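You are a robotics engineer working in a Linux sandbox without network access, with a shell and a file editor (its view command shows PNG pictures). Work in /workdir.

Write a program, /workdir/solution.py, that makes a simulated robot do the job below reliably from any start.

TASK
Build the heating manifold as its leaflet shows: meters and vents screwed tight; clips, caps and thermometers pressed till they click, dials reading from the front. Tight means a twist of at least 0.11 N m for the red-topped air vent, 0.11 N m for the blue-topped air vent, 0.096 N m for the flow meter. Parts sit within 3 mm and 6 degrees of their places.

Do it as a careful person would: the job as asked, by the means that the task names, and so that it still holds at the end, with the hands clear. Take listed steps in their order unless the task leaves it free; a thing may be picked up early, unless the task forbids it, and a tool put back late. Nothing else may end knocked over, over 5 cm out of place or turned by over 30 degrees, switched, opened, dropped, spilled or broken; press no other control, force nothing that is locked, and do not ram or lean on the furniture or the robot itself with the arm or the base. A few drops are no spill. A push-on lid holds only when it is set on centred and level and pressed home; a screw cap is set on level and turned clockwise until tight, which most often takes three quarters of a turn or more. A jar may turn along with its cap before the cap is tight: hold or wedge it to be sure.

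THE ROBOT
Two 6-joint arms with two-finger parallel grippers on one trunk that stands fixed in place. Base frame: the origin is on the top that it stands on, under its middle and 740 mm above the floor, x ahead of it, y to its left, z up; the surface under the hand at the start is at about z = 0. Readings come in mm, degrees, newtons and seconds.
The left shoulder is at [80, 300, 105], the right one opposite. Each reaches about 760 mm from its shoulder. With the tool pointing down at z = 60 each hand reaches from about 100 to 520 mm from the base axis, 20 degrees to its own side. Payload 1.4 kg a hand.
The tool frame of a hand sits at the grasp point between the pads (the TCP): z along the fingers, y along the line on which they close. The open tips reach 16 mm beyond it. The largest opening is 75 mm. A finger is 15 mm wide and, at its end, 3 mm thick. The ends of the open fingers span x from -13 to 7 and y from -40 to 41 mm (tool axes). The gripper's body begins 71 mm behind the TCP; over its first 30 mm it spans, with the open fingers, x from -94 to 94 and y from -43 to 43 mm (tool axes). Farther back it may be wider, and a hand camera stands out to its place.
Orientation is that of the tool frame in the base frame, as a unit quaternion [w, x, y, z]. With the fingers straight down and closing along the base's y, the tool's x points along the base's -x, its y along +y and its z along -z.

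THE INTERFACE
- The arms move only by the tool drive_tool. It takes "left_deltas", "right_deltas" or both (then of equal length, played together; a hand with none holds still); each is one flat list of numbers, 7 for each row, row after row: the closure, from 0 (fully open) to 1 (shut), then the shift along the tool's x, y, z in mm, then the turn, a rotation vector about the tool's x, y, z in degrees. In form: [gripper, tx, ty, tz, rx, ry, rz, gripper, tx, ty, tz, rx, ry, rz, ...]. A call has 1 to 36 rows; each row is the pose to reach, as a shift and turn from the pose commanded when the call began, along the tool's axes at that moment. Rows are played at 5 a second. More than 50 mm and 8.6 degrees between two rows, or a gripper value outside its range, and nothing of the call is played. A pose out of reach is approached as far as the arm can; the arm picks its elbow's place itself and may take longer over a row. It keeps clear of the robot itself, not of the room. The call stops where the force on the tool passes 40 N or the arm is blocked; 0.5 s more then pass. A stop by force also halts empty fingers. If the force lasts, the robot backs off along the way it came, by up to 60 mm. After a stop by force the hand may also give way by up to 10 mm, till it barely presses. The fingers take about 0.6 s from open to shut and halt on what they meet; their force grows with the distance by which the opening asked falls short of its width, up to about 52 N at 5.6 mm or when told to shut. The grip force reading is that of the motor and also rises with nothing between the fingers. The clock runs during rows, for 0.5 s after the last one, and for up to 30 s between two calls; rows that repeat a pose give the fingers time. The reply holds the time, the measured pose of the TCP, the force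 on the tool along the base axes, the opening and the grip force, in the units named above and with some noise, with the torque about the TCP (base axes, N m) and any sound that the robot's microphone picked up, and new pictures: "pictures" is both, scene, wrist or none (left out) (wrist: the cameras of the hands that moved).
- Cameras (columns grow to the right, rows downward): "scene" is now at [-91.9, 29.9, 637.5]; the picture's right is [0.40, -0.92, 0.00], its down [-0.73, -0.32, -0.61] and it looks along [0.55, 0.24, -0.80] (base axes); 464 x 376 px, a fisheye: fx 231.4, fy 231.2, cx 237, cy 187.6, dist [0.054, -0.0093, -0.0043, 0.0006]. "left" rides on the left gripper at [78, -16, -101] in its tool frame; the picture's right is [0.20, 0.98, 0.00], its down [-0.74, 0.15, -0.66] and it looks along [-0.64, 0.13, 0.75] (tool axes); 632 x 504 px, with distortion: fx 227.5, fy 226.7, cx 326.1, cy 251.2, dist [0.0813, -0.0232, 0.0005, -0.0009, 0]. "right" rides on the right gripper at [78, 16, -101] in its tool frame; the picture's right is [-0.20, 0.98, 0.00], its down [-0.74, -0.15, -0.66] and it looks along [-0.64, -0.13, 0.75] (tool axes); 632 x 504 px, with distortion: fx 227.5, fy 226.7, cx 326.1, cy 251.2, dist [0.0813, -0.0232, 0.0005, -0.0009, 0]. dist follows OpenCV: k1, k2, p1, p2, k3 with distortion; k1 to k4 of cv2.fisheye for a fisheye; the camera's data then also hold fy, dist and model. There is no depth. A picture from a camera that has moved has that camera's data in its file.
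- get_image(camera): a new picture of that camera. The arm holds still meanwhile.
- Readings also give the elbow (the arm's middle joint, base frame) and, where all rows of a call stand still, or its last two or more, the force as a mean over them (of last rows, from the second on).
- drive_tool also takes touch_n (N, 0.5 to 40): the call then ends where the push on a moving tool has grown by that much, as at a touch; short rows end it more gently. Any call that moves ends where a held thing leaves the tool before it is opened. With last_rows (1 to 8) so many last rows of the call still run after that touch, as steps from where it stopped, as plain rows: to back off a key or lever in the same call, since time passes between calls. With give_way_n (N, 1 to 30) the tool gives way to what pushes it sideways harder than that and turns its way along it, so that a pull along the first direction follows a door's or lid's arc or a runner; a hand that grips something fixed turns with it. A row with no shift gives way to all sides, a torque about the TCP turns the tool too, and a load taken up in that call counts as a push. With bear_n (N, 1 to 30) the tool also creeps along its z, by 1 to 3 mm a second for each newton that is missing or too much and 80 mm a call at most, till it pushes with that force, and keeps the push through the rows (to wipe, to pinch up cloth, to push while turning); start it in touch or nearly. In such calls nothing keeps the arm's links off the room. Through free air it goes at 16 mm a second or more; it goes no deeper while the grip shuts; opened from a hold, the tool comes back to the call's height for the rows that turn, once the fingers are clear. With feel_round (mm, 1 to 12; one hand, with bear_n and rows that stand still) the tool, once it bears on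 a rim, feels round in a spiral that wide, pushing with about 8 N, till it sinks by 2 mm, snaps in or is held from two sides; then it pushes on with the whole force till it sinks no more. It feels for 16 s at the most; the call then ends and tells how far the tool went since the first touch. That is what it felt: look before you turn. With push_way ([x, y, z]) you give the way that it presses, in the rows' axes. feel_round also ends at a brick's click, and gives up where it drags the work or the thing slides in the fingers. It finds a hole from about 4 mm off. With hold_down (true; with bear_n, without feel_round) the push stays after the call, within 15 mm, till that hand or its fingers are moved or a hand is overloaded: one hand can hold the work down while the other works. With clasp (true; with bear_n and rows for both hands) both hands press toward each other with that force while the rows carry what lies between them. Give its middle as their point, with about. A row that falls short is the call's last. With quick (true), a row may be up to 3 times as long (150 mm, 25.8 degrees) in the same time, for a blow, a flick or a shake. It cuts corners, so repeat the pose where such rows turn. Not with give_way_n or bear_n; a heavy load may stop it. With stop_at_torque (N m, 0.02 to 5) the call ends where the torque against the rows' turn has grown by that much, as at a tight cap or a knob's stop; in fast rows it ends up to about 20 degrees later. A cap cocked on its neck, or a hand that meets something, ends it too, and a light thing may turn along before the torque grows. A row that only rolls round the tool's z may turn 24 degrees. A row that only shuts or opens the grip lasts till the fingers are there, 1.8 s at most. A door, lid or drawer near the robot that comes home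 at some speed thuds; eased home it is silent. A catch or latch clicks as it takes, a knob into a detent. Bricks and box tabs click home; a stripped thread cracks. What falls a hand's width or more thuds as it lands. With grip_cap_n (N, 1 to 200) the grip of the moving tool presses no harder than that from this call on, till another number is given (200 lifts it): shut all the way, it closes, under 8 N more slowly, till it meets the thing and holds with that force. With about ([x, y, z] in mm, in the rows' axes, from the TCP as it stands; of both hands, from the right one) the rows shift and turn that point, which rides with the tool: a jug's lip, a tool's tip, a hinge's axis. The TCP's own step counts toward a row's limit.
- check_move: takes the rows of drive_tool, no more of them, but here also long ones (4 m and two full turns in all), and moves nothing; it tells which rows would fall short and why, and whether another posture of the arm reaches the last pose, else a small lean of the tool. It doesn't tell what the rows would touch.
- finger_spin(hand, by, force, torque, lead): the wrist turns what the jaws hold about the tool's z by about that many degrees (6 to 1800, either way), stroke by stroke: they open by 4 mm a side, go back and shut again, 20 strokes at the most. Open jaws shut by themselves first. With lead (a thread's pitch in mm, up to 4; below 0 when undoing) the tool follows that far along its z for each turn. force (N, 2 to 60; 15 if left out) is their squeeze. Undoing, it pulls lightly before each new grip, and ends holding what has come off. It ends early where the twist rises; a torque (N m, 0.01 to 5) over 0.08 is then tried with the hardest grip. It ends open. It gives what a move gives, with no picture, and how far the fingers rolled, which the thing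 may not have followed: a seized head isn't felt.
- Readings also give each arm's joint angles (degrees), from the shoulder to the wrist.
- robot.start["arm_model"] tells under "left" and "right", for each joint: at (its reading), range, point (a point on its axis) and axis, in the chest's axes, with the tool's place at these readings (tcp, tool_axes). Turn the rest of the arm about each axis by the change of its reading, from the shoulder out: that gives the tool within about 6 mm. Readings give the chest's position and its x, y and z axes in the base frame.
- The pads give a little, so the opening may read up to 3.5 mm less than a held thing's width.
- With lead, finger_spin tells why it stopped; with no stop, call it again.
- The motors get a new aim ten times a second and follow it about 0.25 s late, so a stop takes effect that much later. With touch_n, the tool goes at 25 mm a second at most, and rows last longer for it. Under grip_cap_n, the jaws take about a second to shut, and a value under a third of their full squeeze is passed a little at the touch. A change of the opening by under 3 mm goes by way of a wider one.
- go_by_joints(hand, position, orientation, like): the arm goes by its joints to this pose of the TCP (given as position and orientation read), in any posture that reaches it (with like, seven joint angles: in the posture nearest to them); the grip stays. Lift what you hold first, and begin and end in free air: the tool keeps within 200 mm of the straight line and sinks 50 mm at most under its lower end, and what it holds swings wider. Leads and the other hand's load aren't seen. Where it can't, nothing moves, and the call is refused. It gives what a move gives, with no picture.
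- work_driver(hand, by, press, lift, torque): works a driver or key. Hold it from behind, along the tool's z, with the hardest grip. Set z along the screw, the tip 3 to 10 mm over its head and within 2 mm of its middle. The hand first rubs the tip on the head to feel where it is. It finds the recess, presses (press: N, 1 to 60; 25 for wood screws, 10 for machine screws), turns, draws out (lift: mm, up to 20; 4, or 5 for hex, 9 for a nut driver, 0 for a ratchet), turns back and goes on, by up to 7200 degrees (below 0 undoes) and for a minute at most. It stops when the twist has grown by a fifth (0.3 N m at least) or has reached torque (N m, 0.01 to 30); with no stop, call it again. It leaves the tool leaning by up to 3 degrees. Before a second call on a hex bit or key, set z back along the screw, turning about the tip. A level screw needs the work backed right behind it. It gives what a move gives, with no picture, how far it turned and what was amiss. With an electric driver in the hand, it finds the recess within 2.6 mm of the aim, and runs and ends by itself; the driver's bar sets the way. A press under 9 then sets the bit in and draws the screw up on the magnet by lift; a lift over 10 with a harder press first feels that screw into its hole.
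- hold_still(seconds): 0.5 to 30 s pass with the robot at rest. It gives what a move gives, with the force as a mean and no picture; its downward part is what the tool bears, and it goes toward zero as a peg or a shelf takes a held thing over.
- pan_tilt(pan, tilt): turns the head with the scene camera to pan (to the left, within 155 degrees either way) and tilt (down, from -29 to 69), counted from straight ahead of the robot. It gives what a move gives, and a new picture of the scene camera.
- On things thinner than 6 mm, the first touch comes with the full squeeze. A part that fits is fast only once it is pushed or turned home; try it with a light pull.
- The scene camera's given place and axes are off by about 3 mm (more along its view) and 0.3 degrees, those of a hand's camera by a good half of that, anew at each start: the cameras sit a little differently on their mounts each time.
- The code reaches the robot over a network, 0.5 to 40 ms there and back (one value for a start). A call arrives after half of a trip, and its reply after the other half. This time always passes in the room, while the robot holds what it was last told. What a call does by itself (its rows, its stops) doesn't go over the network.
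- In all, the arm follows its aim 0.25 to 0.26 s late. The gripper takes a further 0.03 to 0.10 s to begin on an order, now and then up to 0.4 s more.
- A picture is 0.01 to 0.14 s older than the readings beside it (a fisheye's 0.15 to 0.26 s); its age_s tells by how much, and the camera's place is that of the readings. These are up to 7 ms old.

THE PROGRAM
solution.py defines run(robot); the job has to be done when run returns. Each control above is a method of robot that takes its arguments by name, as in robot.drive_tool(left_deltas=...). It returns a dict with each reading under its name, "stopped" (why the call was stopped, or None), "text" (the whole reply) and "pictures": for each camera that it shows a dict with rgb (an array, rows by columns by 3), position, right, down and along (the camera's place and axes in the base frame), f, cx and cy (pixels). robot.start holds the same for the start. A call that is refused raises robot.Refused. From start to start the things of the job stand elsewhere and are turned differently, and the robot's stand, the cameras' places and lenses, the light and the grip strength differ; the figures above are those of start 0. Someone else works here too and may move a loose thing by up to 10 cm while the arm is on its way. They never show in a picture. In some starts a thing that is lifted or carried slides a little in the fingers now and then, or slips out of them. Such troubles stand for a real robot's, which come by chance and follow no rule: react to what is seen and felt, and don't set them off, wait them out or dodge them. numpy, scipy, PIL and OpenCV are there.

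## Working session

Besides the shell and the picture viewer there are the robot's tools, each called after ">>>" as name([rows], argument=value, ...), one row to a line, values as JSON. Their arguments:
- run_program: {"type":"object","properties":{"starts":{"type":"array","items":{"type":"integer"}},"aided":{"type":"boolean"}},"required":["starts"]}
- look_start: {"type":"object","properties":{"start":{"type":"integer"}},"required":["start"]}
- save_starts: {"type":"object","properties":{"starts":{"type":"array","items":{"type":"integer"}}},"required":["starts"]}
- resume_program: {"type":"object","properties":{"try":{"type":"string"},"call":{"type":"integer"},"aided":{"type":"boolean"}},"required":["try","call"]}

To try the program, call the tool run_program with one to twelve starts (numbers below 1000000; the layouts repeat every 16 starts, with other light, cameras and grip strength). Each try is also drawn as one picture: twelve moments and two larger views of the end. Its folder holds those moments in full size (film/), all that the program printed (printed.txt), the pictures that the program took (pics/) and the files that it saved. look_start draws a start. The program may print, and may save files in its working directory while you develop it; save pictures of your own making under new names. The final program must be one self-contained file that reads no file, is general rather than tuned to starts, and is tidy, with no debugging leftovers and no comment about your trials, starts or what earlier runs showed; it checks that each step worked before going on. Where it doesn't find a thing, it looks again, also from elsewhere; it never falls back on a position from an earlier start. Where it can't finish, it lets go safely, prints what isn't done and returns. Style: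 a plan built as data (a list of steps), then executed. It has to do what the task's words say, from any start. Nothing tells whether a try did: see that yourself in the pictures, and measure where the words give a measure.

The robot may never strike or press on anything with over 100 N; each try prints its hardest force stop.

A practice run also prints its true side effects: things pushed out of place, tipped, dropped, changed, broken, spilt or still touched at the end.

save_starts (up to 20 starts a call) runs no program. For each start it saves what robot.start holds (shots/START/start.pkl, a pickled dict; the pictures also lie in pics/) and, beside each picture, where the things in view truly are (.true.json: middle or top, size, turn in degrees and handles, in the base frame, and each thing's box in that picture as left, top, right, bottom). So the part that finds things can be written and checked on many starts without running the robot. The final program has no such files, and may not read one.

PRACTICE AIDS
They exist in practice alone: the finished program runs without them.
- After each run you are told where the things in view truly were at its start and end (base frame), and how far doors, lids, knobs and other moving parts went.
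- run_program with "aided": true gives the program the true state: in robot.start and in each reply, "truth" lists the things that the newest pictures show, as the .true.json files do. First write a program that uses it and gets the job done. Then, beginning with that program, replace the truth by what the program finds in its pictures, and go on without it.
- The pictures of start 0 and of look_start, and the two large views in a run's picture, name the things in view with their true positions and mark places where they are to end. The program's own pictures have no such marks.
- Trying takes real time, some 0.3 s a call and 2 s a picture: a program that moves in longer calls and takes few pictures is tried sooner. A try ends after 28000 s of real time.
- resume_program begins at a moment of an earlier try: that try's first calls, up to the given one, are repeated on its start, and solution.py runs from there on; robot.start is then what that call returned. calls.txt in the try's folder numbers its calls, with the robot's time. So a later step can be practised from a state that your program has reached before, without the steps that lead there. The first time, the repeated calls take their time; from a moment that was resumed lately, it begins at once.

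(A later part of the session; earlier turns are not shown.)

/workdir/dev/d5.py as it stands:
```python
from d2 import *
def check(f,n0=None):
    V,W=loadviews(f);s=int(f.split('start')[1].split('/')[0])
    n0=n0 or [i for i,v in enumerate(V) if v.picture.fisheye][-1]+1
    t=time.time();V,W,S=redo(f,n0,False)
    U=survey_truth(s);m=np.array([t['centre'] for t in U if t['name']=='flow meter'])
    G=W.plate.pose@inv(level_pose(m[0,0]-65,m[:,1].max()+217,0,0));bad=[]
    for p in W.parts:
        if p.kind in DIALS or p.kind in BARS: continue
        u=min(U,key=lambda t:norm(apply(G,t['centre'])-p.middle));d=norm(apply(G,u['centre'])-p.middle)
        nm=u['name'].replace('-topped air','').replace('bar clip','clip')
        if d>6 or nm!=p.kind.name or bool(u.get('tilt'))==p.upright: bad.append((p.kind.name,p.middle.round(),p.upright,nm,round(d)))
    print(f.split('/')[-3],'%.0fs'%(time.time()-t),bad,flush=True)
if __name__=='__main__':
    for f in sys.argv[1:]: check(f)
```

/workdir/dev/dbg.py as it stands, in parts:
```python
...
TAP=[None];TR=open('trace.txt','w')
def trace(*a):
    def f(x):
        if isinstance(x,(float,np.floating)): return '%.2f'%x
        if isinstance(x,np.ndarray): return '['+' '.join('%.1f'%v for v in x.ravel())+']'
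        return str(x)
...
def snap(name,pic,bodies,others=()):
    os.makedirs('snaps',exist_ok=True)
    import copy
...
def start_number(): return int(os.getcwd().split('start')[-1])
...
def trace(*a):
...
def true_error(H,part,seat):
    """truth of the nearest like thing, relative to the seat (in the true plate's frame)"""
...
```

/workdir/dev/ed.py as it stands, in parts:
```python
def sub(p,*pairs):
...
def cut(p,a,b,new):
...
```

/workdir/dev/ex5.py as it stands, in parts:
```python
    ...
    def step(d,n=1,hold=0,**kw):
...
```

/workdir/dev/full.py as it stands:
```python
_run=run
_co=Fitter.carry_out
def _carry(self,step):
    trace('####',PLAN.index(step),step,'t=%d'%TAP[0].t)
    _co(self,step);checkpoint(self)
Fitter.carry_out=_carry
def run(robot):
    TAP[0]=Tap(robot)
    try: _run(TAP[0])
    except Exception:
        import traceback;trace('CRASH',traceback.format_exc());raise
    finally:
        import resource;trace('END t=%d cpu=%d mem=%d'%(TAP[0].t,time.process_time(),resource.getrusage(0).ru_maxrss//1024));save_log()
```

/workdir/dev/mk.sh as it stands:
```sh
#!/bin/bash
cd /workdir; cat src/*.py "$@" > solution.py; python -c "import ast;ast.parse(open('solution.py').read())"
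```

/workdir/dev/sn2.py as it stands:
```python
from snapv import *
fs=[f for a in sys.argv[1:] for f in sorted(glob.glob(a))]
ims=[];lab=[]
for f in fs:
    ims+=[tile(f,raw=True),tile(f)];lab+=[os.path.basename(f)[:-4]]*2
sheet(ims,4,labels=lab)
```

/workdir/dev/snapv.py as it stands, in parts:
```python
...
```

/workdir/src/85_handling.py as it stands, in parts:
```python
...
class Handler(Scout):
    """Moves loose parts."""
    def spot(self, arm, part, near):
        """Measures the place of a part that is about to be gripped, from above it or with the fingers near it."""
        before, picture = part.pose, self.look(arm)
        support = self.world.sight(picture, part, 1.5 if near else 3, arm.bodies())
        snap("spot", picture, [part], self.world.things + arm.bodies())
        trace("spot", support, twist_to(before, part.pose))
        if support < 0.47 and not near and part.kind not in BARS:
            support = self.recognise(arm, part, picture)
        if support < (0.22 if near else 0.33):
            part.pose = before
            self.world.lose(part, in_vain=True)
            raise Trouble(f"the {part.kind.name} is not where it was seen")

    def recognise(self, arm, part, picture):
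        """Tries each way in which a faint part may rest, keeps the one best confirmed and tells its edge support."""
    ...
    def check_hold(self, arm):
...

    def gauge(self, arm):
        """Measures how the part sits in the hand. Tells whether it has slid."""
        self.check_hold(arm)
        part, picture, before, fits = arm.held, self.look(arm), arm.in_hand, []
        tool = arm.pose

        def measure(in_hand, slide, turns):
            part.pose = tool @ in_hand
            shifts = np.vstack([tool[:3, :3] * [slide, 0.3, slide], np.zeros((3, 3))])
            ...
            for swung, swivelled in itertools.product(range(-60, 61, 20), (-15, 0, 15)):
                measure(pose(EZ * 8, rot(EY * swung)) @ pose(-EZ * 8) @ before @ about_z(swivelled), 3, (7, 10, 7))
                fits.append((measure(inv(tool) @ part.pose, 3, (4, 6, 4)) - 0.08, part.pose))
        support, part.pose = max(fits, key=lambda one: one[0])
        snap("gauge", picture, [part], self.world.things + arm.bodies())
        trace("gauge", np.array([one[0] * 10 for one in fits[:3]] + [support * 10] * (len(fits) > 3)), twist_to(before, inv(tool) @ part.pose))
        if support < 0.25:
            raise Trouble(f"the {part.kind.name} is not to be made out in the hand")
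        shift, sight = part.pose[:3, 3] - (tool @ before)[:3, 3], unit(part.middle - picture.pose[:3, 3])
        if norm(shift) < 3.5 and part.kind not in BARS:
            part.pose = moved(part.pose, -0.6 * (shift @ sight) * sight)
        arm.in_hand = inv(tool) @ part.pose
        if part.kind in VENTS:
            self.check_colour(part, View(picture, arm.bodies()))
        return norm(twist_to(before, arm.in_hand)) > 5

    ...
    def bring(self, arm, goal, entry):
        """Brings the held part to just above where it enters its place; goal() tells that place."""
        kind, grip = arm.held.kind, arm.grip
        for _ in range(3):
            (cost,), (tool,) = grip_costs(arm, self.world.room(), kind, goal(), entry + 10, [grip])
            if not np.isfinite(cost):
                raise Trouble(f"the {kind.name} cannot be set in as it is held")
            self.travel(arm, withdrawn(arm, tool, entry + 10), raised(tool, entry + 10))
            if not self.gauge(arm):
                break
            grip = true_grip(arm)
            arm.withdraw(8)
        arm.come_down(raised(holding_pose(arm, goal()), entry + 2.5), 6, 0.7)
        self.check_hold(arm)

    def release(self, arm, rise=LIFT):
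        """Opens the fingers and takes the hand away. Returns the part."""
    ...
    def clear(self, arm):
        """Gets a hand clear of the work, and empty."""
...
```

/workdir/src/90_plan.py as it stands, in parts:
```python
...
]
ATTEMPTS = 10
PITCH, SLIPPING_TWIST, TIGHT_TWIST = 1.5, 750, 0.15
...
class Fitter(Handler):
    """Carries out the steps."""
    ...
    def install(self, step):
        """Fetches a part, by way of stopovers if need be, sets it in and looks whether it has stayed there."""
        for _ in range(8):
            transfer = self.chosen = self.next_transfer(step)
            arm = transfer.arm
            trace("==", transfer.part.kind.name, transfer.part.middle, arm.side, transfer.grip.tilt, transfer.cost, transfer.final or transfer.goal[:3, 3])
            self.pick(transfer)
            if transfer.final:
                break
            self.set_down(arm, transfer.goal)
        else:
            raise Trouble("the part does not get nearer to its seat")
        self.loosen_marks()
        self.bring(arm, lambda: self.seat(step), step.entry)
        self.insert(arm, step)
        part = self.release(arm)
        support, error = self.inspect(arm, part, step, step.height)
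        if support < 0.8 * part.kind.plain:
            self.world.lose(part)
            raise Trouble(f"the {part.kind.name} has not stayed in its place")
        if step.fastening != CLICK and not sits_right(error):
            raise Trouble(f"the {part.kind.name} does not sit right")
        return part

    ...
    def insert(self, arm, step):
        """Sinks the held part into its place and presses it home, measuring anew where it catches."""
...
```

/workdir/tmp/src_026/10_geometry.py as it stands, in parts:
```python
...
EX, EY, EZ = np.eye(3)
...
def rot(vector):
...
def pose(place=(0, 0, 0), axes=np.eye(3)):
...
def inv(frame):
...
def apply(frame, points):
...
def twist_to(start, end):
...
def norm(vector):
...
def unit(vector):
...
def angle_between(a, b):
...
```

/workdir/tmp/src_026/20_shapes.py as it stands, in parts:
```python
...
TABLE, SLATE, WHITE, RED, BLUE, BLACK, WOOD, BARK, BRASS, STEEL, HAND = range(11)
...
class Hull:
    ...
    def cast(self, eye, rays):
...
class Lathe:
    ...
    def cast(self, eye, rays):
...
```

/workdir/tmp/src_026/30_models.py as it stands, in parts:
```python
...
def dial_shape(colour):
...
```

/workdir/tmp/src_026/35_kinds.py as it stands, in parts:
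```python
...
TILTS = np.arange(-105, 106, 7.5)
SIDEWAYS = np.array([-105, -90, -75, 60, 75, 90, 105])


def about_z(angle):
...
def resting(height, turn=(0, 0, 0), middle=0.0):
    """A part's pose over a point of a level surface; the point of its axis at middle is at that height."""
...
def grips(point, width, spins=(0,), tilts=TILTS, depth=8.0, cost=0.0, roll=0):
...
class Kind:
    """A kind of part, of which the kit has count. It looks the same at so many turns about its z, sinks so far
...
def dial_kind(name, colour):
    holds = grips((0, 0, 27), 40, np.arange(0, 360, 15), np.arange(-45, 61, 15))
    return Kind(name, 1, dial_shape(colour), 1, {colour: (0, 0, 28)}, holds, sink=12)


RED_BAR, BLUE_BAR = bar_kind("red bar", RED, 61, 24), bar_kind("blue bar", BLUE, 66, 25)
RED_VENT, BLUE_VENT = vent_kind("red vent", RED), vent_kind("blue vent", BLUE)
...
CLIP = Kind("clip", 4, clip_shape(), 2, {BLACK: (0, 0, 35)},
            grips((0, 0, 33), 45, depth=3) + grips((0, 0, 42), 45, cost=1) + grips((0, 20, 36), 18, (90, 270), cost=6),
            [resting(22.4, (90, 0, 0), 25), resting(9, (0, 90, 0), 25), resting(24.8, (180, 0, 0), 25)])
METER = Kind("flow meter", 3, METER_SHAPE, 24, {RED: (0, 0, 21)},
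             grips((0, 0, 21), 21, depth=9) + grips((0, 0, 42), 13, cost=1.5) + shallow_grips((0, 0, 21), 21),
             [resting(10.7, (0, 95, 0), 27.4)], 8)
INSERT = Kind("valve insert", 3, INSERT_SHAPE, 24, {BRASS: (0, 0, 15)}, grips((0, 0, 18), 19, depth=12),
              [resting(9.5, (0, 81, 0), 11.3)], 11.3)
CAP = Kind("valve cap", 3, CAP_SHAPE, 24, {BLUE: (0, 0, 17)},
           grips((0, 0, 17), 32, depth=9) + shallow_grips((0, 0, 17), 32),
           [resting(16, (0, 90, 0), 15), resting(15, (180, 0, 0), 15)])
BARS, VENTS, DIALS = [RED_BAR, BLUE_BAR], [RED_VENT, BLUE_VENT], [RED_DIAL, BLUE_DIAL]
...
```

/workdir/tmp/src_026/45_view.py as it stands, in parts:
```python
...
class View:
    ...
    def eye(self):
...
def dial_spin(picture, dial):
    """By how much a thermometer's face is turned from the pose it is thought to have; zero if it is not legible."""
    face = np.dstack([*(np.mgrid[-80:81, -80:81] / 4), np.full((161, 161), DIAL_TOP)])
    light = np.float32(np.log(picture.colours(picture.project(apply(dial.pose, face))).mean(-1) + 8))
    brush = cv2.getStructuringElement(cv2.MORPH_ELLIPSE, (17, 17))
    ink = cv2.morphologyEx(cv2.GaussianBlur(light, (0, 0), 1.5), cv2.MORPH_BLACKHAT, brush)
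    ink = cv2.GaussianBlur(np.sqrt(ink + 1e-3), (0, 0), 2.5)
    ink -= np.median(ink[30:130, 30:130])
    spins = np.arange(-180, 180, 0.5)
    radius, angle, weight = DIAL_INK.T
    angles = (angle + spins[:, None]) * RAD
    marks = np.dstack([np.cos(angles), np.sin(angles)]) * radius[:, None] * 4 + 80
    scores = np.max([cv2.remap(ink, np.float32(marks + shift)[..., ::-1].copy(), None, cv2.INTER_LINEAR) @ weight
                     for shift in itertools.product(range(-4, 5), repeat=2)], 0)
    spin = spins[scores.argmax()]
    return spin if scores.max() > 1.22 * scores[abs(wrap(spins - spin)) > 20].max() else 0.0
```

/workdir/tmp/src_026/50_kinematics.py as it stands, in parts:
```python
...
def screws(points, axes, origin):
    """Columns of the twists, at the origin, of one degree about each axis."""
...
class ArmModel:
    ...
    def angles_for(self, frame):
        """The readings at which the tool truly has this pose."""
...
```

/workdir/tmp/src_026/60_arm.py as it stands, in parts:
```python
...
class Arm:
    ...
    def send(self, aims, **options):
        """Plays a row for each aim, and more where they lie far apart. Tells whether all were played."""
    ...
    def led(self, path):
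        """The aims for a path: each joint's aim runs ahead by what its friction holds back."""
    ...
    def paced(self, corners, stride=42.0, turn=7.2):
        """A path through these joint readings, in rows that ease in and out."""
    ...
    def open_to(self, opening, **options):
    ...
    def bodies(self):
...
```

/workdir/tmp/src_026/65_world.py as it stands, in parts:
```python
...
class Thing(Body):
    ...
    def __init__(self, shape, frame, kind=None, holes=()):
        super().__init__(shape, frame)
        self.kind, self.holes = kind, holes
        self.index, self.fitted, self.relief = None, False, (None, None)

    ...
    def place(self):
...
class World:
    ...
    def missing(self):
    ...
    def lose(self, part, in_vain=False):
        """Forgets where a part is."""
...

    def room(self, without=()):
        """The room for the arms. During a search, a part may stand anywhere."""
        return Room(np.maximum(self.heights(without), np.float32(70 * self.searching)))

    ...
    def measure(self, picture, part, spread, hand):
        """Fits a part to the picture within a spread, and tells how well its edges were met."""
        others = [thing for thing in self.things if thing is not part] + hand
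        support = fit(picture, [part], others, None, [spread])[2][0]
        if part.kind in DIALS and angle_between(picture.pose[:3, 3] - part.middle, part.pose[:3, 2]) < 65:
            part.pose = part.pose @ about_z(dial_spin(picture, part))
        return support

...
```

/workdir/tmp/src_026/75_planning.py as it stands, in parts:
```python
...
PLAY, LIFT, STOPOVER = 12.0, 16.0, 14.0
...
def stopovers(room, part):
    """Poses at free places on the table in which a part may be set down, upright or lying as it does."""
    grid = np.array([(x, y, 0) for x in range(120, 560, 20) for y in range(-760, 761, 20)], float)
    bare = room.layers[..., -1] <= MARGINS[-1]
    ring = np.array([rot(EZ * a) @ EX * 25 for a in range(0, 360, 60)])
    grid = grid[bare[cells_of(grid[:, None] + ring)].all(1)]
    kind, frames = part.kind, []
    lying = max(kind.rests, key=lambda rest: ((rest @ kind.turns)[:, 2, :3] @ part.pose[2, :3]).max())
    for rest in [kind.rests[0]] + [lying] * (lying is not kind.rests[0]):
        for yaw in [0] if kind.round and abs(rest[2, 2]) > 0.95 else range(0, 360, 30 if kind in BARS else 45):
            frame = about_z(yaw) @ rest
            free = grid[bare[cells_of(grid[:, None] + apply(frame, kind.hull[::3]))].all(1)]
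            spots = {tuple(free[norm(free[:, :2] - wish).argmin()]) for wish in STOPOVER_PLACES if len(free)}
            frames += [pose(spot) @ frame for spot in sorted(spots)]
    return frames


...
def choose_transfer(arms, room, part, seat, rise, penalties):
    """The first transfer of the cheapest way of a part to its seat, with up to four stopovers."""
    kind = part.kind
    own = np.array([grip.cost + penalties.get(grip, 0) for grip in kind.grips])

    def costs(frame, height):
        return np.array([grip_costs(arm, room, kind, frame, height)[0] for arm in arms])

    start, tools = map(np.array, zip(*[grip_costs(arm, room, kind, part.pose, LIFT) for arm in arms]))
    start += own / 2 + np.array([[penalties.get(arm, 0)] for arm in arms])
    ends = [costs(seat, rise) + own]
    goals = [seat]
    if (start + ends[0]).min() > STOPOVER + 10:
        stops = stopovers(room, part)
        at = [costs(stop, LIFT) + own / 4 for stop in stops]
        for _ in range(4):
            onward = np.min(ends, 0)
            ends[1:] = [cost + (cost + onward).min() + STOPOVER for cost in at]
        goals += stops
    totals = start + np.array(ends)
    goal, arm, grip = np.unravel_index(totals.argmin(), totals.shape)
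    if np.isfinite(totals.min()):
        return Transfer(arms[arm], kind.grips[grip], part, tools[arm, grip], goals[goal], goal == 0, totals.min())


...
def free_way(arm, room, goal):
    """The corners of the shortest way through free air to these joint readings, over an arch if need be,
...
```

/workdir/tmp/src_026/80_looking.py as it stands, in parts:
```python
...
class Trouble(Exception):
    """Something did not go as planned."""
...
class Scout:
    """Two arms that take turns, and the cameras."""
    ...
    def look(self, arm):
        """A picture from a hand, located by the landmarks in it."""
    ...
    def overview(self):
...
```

View /workdir/tmp/a.png

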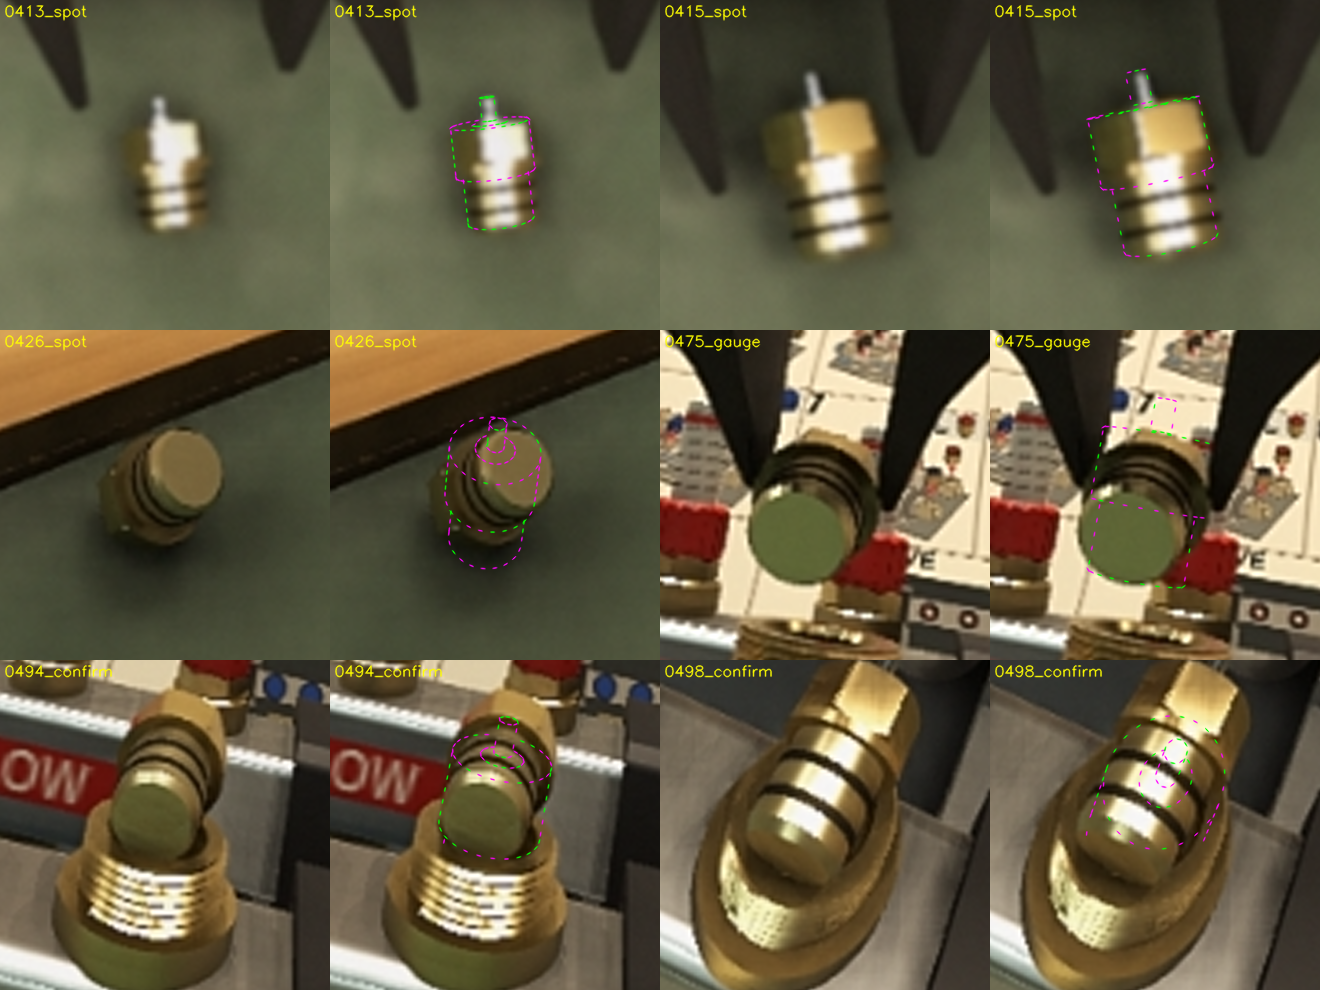

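```bash
cd /workdir; python dev/sn2.py '/workdir/runs/027_start156/snaps/036[69]_spot.pkl' '/workdir/runs/027_start156/snaps/038[13]_spot.pkl' '/workdir/runs/027_start152/snaps/047[37]_spot.pkl'; ls -la tmp/a.png
```

```text
-rw-r--r-- 1 agent agent 1191031 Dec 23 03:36 tmp/a.png
```

View /workdir/tmp/a.png

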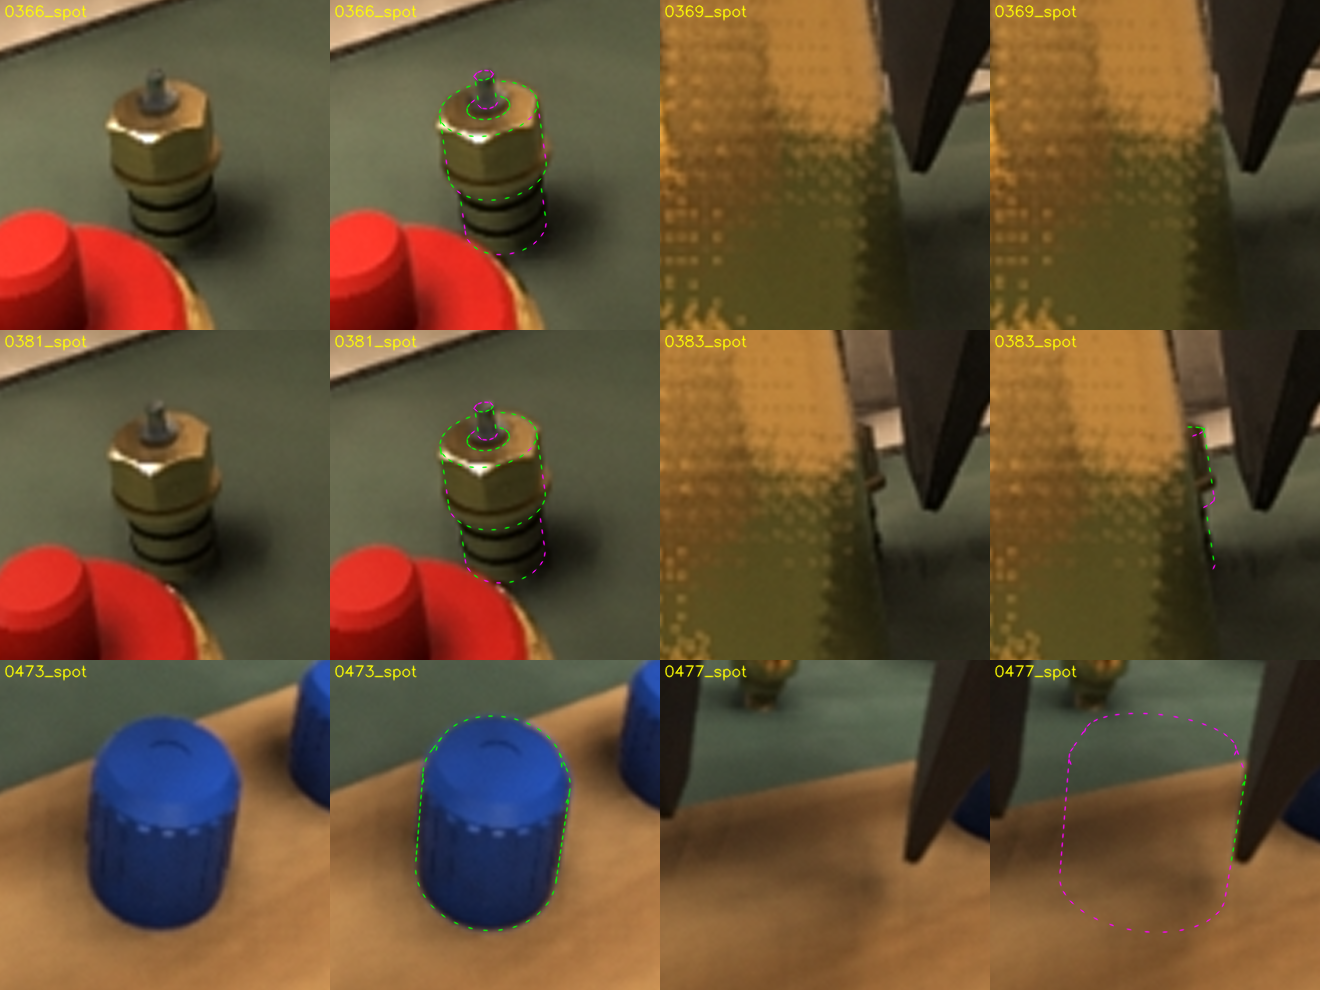

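```bash
cd /workdir; rm -rf tmp/src_027; cp -r src tmp/src_027; cat dev/ed.py; python - <<'E'
import sys;sys.path.insert(0,'dev')
from ed import *
sub('src/35_kinds.py',
("SIDEWAYS = np.array([-105, -90, -75, 60, 75, 90, 105])\n","SIDEWAYS = np.array([-105, -90, -75, 60, 75, 90, 105])\nOVERTURNED = np.array([-150, -135, -120, 120, 135, 150])\n"),
("""    holds = grips((0, 0, 27), 40, np.arange(0, 360, 15), np.arange(-45, 61, 15))
    return Kind(name, 1, dial_shape(colour), 1, {colour: (0, 0, 28)}, holds, sink=12)
""","""    holds = grips((0, 0, 27), 40, np.arange(0, 360, 15), np.arange(-45, 61, 15))
    holds += grips((0, 0, 27), 40, (0, 180), [-60, *SIDEWAYS, *OVERTURNED], 12)
    rests = [resting(13.4, (0, 53.7, 0), 16.5), resting(19.9, (0, 90, 0), 16.5), resting(16.5, (180, 0, 0), 16.5)]
    return Kind(name, 1, dial_shape(colour), 1, {colour: (0, 0, 28)}, holds, rests, 12)
"""),
("""            grips((0, 0, 33), 45, depth=3) + grips((0, 0, 42), 45, cost=1) + grips((0, 20, 36), 18, (90, 270), cost=6),
            [resting(22.4, (90, 0, 0), 25), resting(9, (0, 90, 0), 25), resting(24.8, (180, 0, 0), 25)])
""","""            grips((0, 0, 33), 45, depth=3) + grips((0, 0, 42), 45, cost=1) + grips((0, 0, 36), 45, tilts=OVERTURNED)
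            + grips((0, 20, 36), 18, (90, 270), cost=6),
            [resting(9, (0, 90, 0), 25), resting(22.4, (90, 0, 0), 25), resting(24.8, (180, 0, 0), 25)])
"""),
("""{BRASS: (0, 0, 15)}, grips((0, 0, 18), 19, depth=12),
              [resting(9.5, (0, 81, 0), 11.3)], 11.3)""","""{BRASS: (0, 0, 15)},
              grips((0, 0, 18), 19, tilts=[*TILTS, *OVERTURNED], depth=12),
              [resting(9.5, (0, 81, 0), 11.3), resting(12.5, (0, 144, 0), 14.2)], 11.3)"""),
("grips((0, 0, 17), 32, depth=9) + shallow","grips((0, 0, 17), 32, tilts=[*TILTS, *OVERTURNED], depth=9) + shallow"))
sub('src/75_planning.py',
("""    lying = max(kind.rests, key=lambda rest: ((rest @ kind.turns)[:, 2, :3] @ part.pose[2, :3]).max())
""","""    lying = max((rest for rest in kind.rests if rest[2, 2] > -0.3),
                key=lambda rest: ((rest @ kind.turns)[:, 2, :3] @ part.pose[2, :3]).max())
"""),
("upright or lying as it does.","upright or lying much as it does."),
("""    \"\"\"The first transfer of the cheapest way of a part to its seat, with up to four stopovers.\"\"\"
    kind = part.kind
""","""    \"\"\"The first transfer of the cheapest way of a part to its seat, with up to four stopovers.
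    A fallen thermometer is stood up first, so that its face can be read.\"\"\"
    kind = part.kind
    direct = np.inf if kind in DIALS and not part.upright else 0
"""),
("if (start + ends[0]).min() > STOPOVER + 10:","if (start + ends[0]).min() + direct > STOPOVER + 10:"),
("    totals = start + np.array(ends)\n","    totals = start + np.array([ends[0] + direct, *ends[1:]])\n"))
sub('src/45_view.py',
("zero if it is not legible","None if it is not legible"),(".max() else 0.0",".max() else None"))
sub('src/65_world.py',
("self.index, self.fitted, self.relief = None, False, (None, None)","self.index, self.fitted, self.read, self.relief = None, False, False, (None, None)"),
("""        if part.kind in DIALS and angle_between(picture.pose[:3, 3] - part.middle, part.pose[:3, 2]) < 65:
            part.pose = part.pose @ about_z(dial_spin(picture, part))
""","""        if part.kind in DIALS and part.upright and angle_between(picture.pose[:3, 3] - part.middle, EZ) < 65:
            spin = dial_spin(picture, part)
            if spin is not None:
                part.pose, part.read = part.pose @ about_z(spin), True
"""),
("""    def room(self, without=()):""","""    def hidden(self, part, eye):
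        \"\"\"Whether another thing stands between the eye and a part.\"\"\"
        depth = cast([thing for thing in self.things if thing is not part], eye, unit(part.middle - eye)[None])[0]
        return depth[0] < norm(part.middle - eye) - part.kind.radius

    def room(self, without=()):"""))
sub('src/85_handling.py',
("""            part.pose = before
            self.world.lose(part, in_vain=True)
            raise Trouble(f"the {part.kind.name} is not where it was seen")
""","""            part.pose = before
            if not self.world.hidden(part, picture.pose[:3, 3]):
                self.world.lose(part, in_vain=True)
                raise Trouble(f"the {part.kind.name} is not where it was seen")
"""))
cut('src/85_handling.py','    def gauge(self, arm):','        shift, sight = ','''    def fit_in_hand(self, arm, picture):
        """Fits the held part to a picture, allowing for a longer slide and then for a swing only if need be.
        Tells its edge support."""
        part, tool, fits = arm.held, arm.pose, []

        def measure(in_hand, slide, turns):
            part.pose = tool @ in_hand
            shifts = np.vstack([tool[:3, :3] * [slide, 0.3, slide], np.zeros((3, 3))])
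            turning = screws(apply(tool, EZ * 8), tool[:3, :3].T, part.pose[:3, 3]) * turns
            return self.world.measure(picture, part, np.c_[shifts, turning], arm.bodies())

        for slide in (2, 5, 10):
            support = measure(arm.in_hand, slide, (0.3, 2 * slide, 0.4))
            fits.append((support - slide / 150, part.pose))
            if support > part.kind.plain:
                break
        if max(one[0] for one in fits) < 0.7 * part.kind.plain:
            for swung, swivelled in itertools.product(range(-60, 61, 20), (0,) if part.kind.round else (-15, 0, 15)):
                measure(pose(EZ * 8, rot(EY * swung)) @ pose(-EZ * 8) @ arm.in_hand @ about_z(swivelled), 3, (7, 10, 7))
                fits.append((measure(inv(tool) @ part.pose, 3, (4, 6, 4)) - 0.08, part.pose))
        support, part.pose = max(fits, key=lambda one: one[0])
        snap("gauge", picture, [part], self.world.things + arm.bodies())
        trace("gauge", np.array([one[0] * 10 for one in fits[:3]] + [support * 10] * (len(fits) > 3)), twist_to(arm.in_hand, inv(tool) @ part.pose))
        return support

    def gauge(self, arm):
        """Measures how the part sits in the hand. Tells whether it has slid."""
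        self.check_hold(arm)
        part, picture, before = arm.held, self.look(arm), arm.in_hand
        tool = arm.pose
        if self.fit_in_hand(arm, picture) < 0.66 * part.kind.plain:
            raise Trouble(f"the {part.kind.name} is not to be made out in the hand")
''')
sub('src/90_plan.py',
("""        self.insert(arm, step)
        part = self.release(arm)
""","""        if step.kind in DIALS and not arm.held.read:
            raise Trouble("the face of the thermometer is not legible")
        self.insert(arm, step)
        part = self.release(arm)
"""),("support < 0.8 * part.kind.plain","support < 0.85 * part.kind.plain"),("ATTEMPTS = 10","ATTEMPTS = 12"))
sub('src/80_looking.py',("for _ in range(3):\n            if eyes:","for _ in range(4):\n            if eyes:"))
E
grep -n "def gauge" -A22 src/85_handling.py; cat dev/d2.py dev/pl.py
```

```text
def sub(p,*pairs):
    p='/workdir/'+p;s=open(p).read()
    for a,b in pairs:
        assert a in s,(p,a)
        s=s.replace(a,b)
    open(p,'w').write(s)
def cut(p,a,b,new):
    p='/workdir/'+p;s=open(p).read();i=s.index(a);j=s.index(b,i) if b else len(s)
    open(p,'w').write(s[:i]+new+s[j:])
145:    def gauge(self, arm):
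146-        """Measures how the part sits in the hand. Tells whether it has slid."""
147-        self.check_hold(arm)
148-        part, picture, before = arm.held, self.look(arm), arm.in_hand
149-        tool = arm.pose
150-        if self.fit_in_hand(arm, picture) < 0.66 * part.kind.plain:
151-            raise Trouble(f"the {part.kind.name} is not to be made out in the hand")
152-        shift, sight = part.pose[:3, 3] - (tool @ before)[:3, 3], unit(part.middle - picture.pose[:3, 3])
153-        if norm(shift) < 3.5 and part.kind not in BARS:
154-            part.pose = moved(part.pose, -0.6 * (shift @ sight) * sight)
155-        arm.in_hand = inv(tool) @ part.pose
156-        if part.kind in VENTS:
157-            self.check_colour(part, View(picture, arm.bodies()))
158-        return norm(twist_to(before, arm.in_hand)) > 5
159-
160-    def check_colour(self, vent, view):
161-        """A lying vent may have hidden its top, so the two may have been taken for each other."""
162-        trace("colour", vent.kind.name, redness(vent, [view]))
163-        if redness(vent, [view]) * (1 if vent.kind is RED_VENT else -1) < -40:
164-            for other in self.world.parts[:]:
165-                if other.kind in VENTS and other is not vent and not other.fitted:
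166-                    self.world.lose(other)
167-            raise Trouble("the vent in the hand has the other colour")
from vw import *
import lib
def redo(f,n0=11,verbose=True):
    V,W=loadviews(f);W.misses=[];old=W.parts;W.parts=[];W.bare[:]=False
    def tr(*a):
        if a[0]=='offer' and a[3]>.2 and verbose and (a[3]<.55 or a[2][1]<.5): print('   offer',a[1].kind.name,a[1].middle.round(),'' if a[1].upright else 'lying','%.2f %.2f'%(a[2][1],a[3]))
    lib.trace=tr
    S=Search(W)
    for i,views in enumerate([V[:n0]]+[[v] for v in V[n0:]]):
        map_clutter(W,views);S.demand=max(1-.03*i,.7);S.add(views);print(i,[k.name for k in W.missing()])
        if not W.missing(): break
    return V,W,S
if __name__=='__main__':
    V,W,S=redo(sys.argv[1])
    for p in W.parts:
        if p.kind in BARS+VENTS+[CLIP]: print(p.kind.name,p.middle.round())
from snapv import *
import lib
lib.trace=lambda *a:None
def state(d,n=None):
    fs=sorted(glob.glob('/workdir/runs/%s/state_*.gz'%d),key=lambda f:int(f.split('_')[-1].split('.')[0]))
    return undump(fs[-1] if n is None else [f for f in fs if int(f.split('_')[-1].split('.')[0])<=n][-1])
def why(arm,room,kind,frame,rise,grips=None):
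    for g in (grips or kind.grips):
        fr=frame@kind.turns@g.frame
        st=np.stack([fr,raised(fr,rise/2),raised(fr,rise),withdrawn(arm,fr,rise)],1)
        ang,sp=arm.model.reach(st);m=hand_margins(arm,room,st,g.width+PLAY).min(1);ok=sp.min(1)
        i=np.argmax(np.minimum(ok,3)*100+np.minimum(m,[1,2,6]).sum(1))
        if ok[i]>-3: print(arm.side,g.point,g.tilt,'spare',sp[i].round(),'margins',m[i].round())
def roommap(W,out='/workdir/tmp/a.png'):
    h=W.heights();im=cv2.applyColorMap(np.uint8(np.clip(h*2,0,255)),cv2.COLORMAP_TURBO)[::-1,::-1][60:480].copy();cv2.imwrite(out,im)
```

```bash
cd /workdir; export OMP_NUM_THREADS=1 OPENBLAS_NUM_THREADS=1; sed -i "s/        if p.kind in DIALS or p.kind in BARS: continue/        if p.kind in DIALS and not p.upright: bad.append((p.kind.name,'LYING'))\n        if p.kind in DIALS or p.kind in BARS: continue/" dev/d5.py; cat dev/lib.py | head -20; for d in runs/02[67]*/; do ls $PWD/$d/views/*.pkl | head -1; done > tmp/vl.txt; wc -l tmp/vl.txt; cd dev; time (cat ../tmp/vl.txt | sed 's#//#/#' | xargs -P2 -n11 python d5.py 2>&1 | grep -v "^[0-9]* \[" | cut -c1-220)
```

```text
import glob,pickle,sys,time,json,os
for _f in sorted(glob.glob('/workdir/src/*.py')):
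    exec(compile(open(_f).read(),_f,'exec'))
np.set_printoptions(suppress=True,precision=2,linewidth=170)
def pic_of(r):
    return Picture(list(r['pictures'].values())[0])
def overlay(pic,bodies,others=(),sc=2,crop=None,allpts=False,flip=False):
    im=cv2.resize(pic.rgb[:,:,::-1].copy(),None,fx=sc,fy=sc,interpolation=cv2.INTER_CUBIC)
    if bodies:
        e=Edges(pic,bodies,others)
        if len(e.points):
            e.search(3,2);t,_=e.match(np.zeros(len(e.points)),0.8)
            for p,n,ok in zip(e.pixels,e.normals,t>0.3):
                a=(p+.5)*sc-.5;d=n[::-1]*[1,-1]*(1.0 if sc<3 else 2)
                cv2.line(im,tuple(((a-d)*16).astype(int)),tuple(((a+d)*16).astype(int)),(0,255,0) if ok else (255,0,255),1,cv2.LINE_AA,4)
    if crop is not None:
        x0,y0,x1,y1=[int(v*sc) for v in crop]
        im=cv2.copyMakeBorder(im,600,600,600,600,0)[y0+600:y1+600,x0+600:x1+600]
    return im[::-1,::-1].copy() if flip else im.copy()
def sheet(ims,cols,out='/workdir/tmp/a.png',labels=None):
22 tmp/vl.txt
Still running in the background as job /tmp/bash_jobs.1000/5bdf96375219 (pid 10131).
```

```bash
cd /workdir; cat > dev/drop2.py <<'E'
# dev only: lets small parts fall on purpose, skips the tightening, goes on after failures
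_rng=np.random.default_rng(start_number());_state={'drop':None}
_KEY={'clip':'clip','meter':'meter','insert':'insert','cap':'cap','vent':'vent','thermometer':'thermo'}
def _tell(self,kind,place):
    key=_KEY[kind.name.split()[-1]];T=TAP[0];self.overview()
    if 'G' not in T.__dict__: true_error(self,self.world.parts[0],np.eye(4))
    c=[(apply(T.G,t['centre']).round(),t.get('tilt')) for t in T.last_truth if key in t['name']]
    trace('DROPPED',kind.name,place.round(),sorted(c,key=lambda x:norm(x[0][:2]-place[:2]))[:2])
_pick=Handler.pick
def _droppick(self,transfer):
    _pick(self,transfer);arm=transfer.arm
    if _state['drop']=='lift':
        _state['drop']=None;arm.open_to(arm.width+8);arm.open_to(0)
        _state['fell']=(arm.held.kind,arm.pose[:3,3]);self.check_hold(arm)
Handler.pick=_droppick
_travel=Scout.travel
def _droptravel(self,arm,goal,then=None):
    if arm.held and _state['drop']=='way':
        _state['drop']=None
        path=arm.paced(free_way(arm,self.world.room(),arm.model.angles_for(goal))[0])
        k=int(_rng.integers(1,max(2,min(8,len(path)//2))));aims=arm.led(path[:k+2])
        arm.send(aims[:k]);arm.opening=arm.width+10;arm.send(aims[k:]);arm.open_to(0)
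        _state['fell']=(arm.held.kind,arm.pose[:3,3])
        raise Trouble('dropped')
    _travel(self,arm,goal,then)
Scout.travel=_droptravel
_rec=Fitter.recover
def _recover(self,step):
    _rec(self,step)
    if _state.get('fell'): _tell(self,*_state.pop('fell'))
Fitter.recover=_recover
Fitter.tighten=lambda self,step:None
_co2=Fitter.carry_out
def _carry2(self,step):
    _state['drop']=None if step.kind in BARS or _rng.random()<_SKIP.get(step.kind,0) else 'lift' if _rng.random()<.7 else 'way'
    try: _co2(self,step)
    except Trouble as t:
        trace('FAILED',step,t)
        if step.kind in BARS: raise
        for arm in self.arms:
            if not arm.parked: self.clear(arm)
        for kind in self.world.missing(): kind.count-=1
Fitter.carry_out=_carry2
_SKIP={CLIP:.4,METER:.3,INSERT:.2,CAP:.3}
ATTEMPTS=7
E
sleep 240; cat /tmp/bash_jobs.1000/5bdf96375219/stdout | tail -25
```

```text
    return im[::-1,::-1].copy() if flip else im.copy()
def sheet(ims,cols,out='/workdir/tmp/a.png',labels=None):
22 tmp/vl.txt
027_start145 75s []
026_start128 84s []
027_start146 50s []
026_start129 51s []
027_start148 37s []
026_start131 44s []
027_start149 41s []
026_start133 45s []
026_start134 43s []
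027_start151 114s []
026_start137 54s []
026_start138 82s []
027_start152 111s []
026_start139 85s []
027_start153 83s []
026_start141 91s []
027_start155 87s []
026_start143 52s []
027_start156 73s []
027_start144 87s []
027_start158 51s []
027_start160 87s []
```

```bash
cd /workdir; dev/mk.sh dev/dbg.py dev/full.py dev/drop2.py
```

```text
(no output)
```

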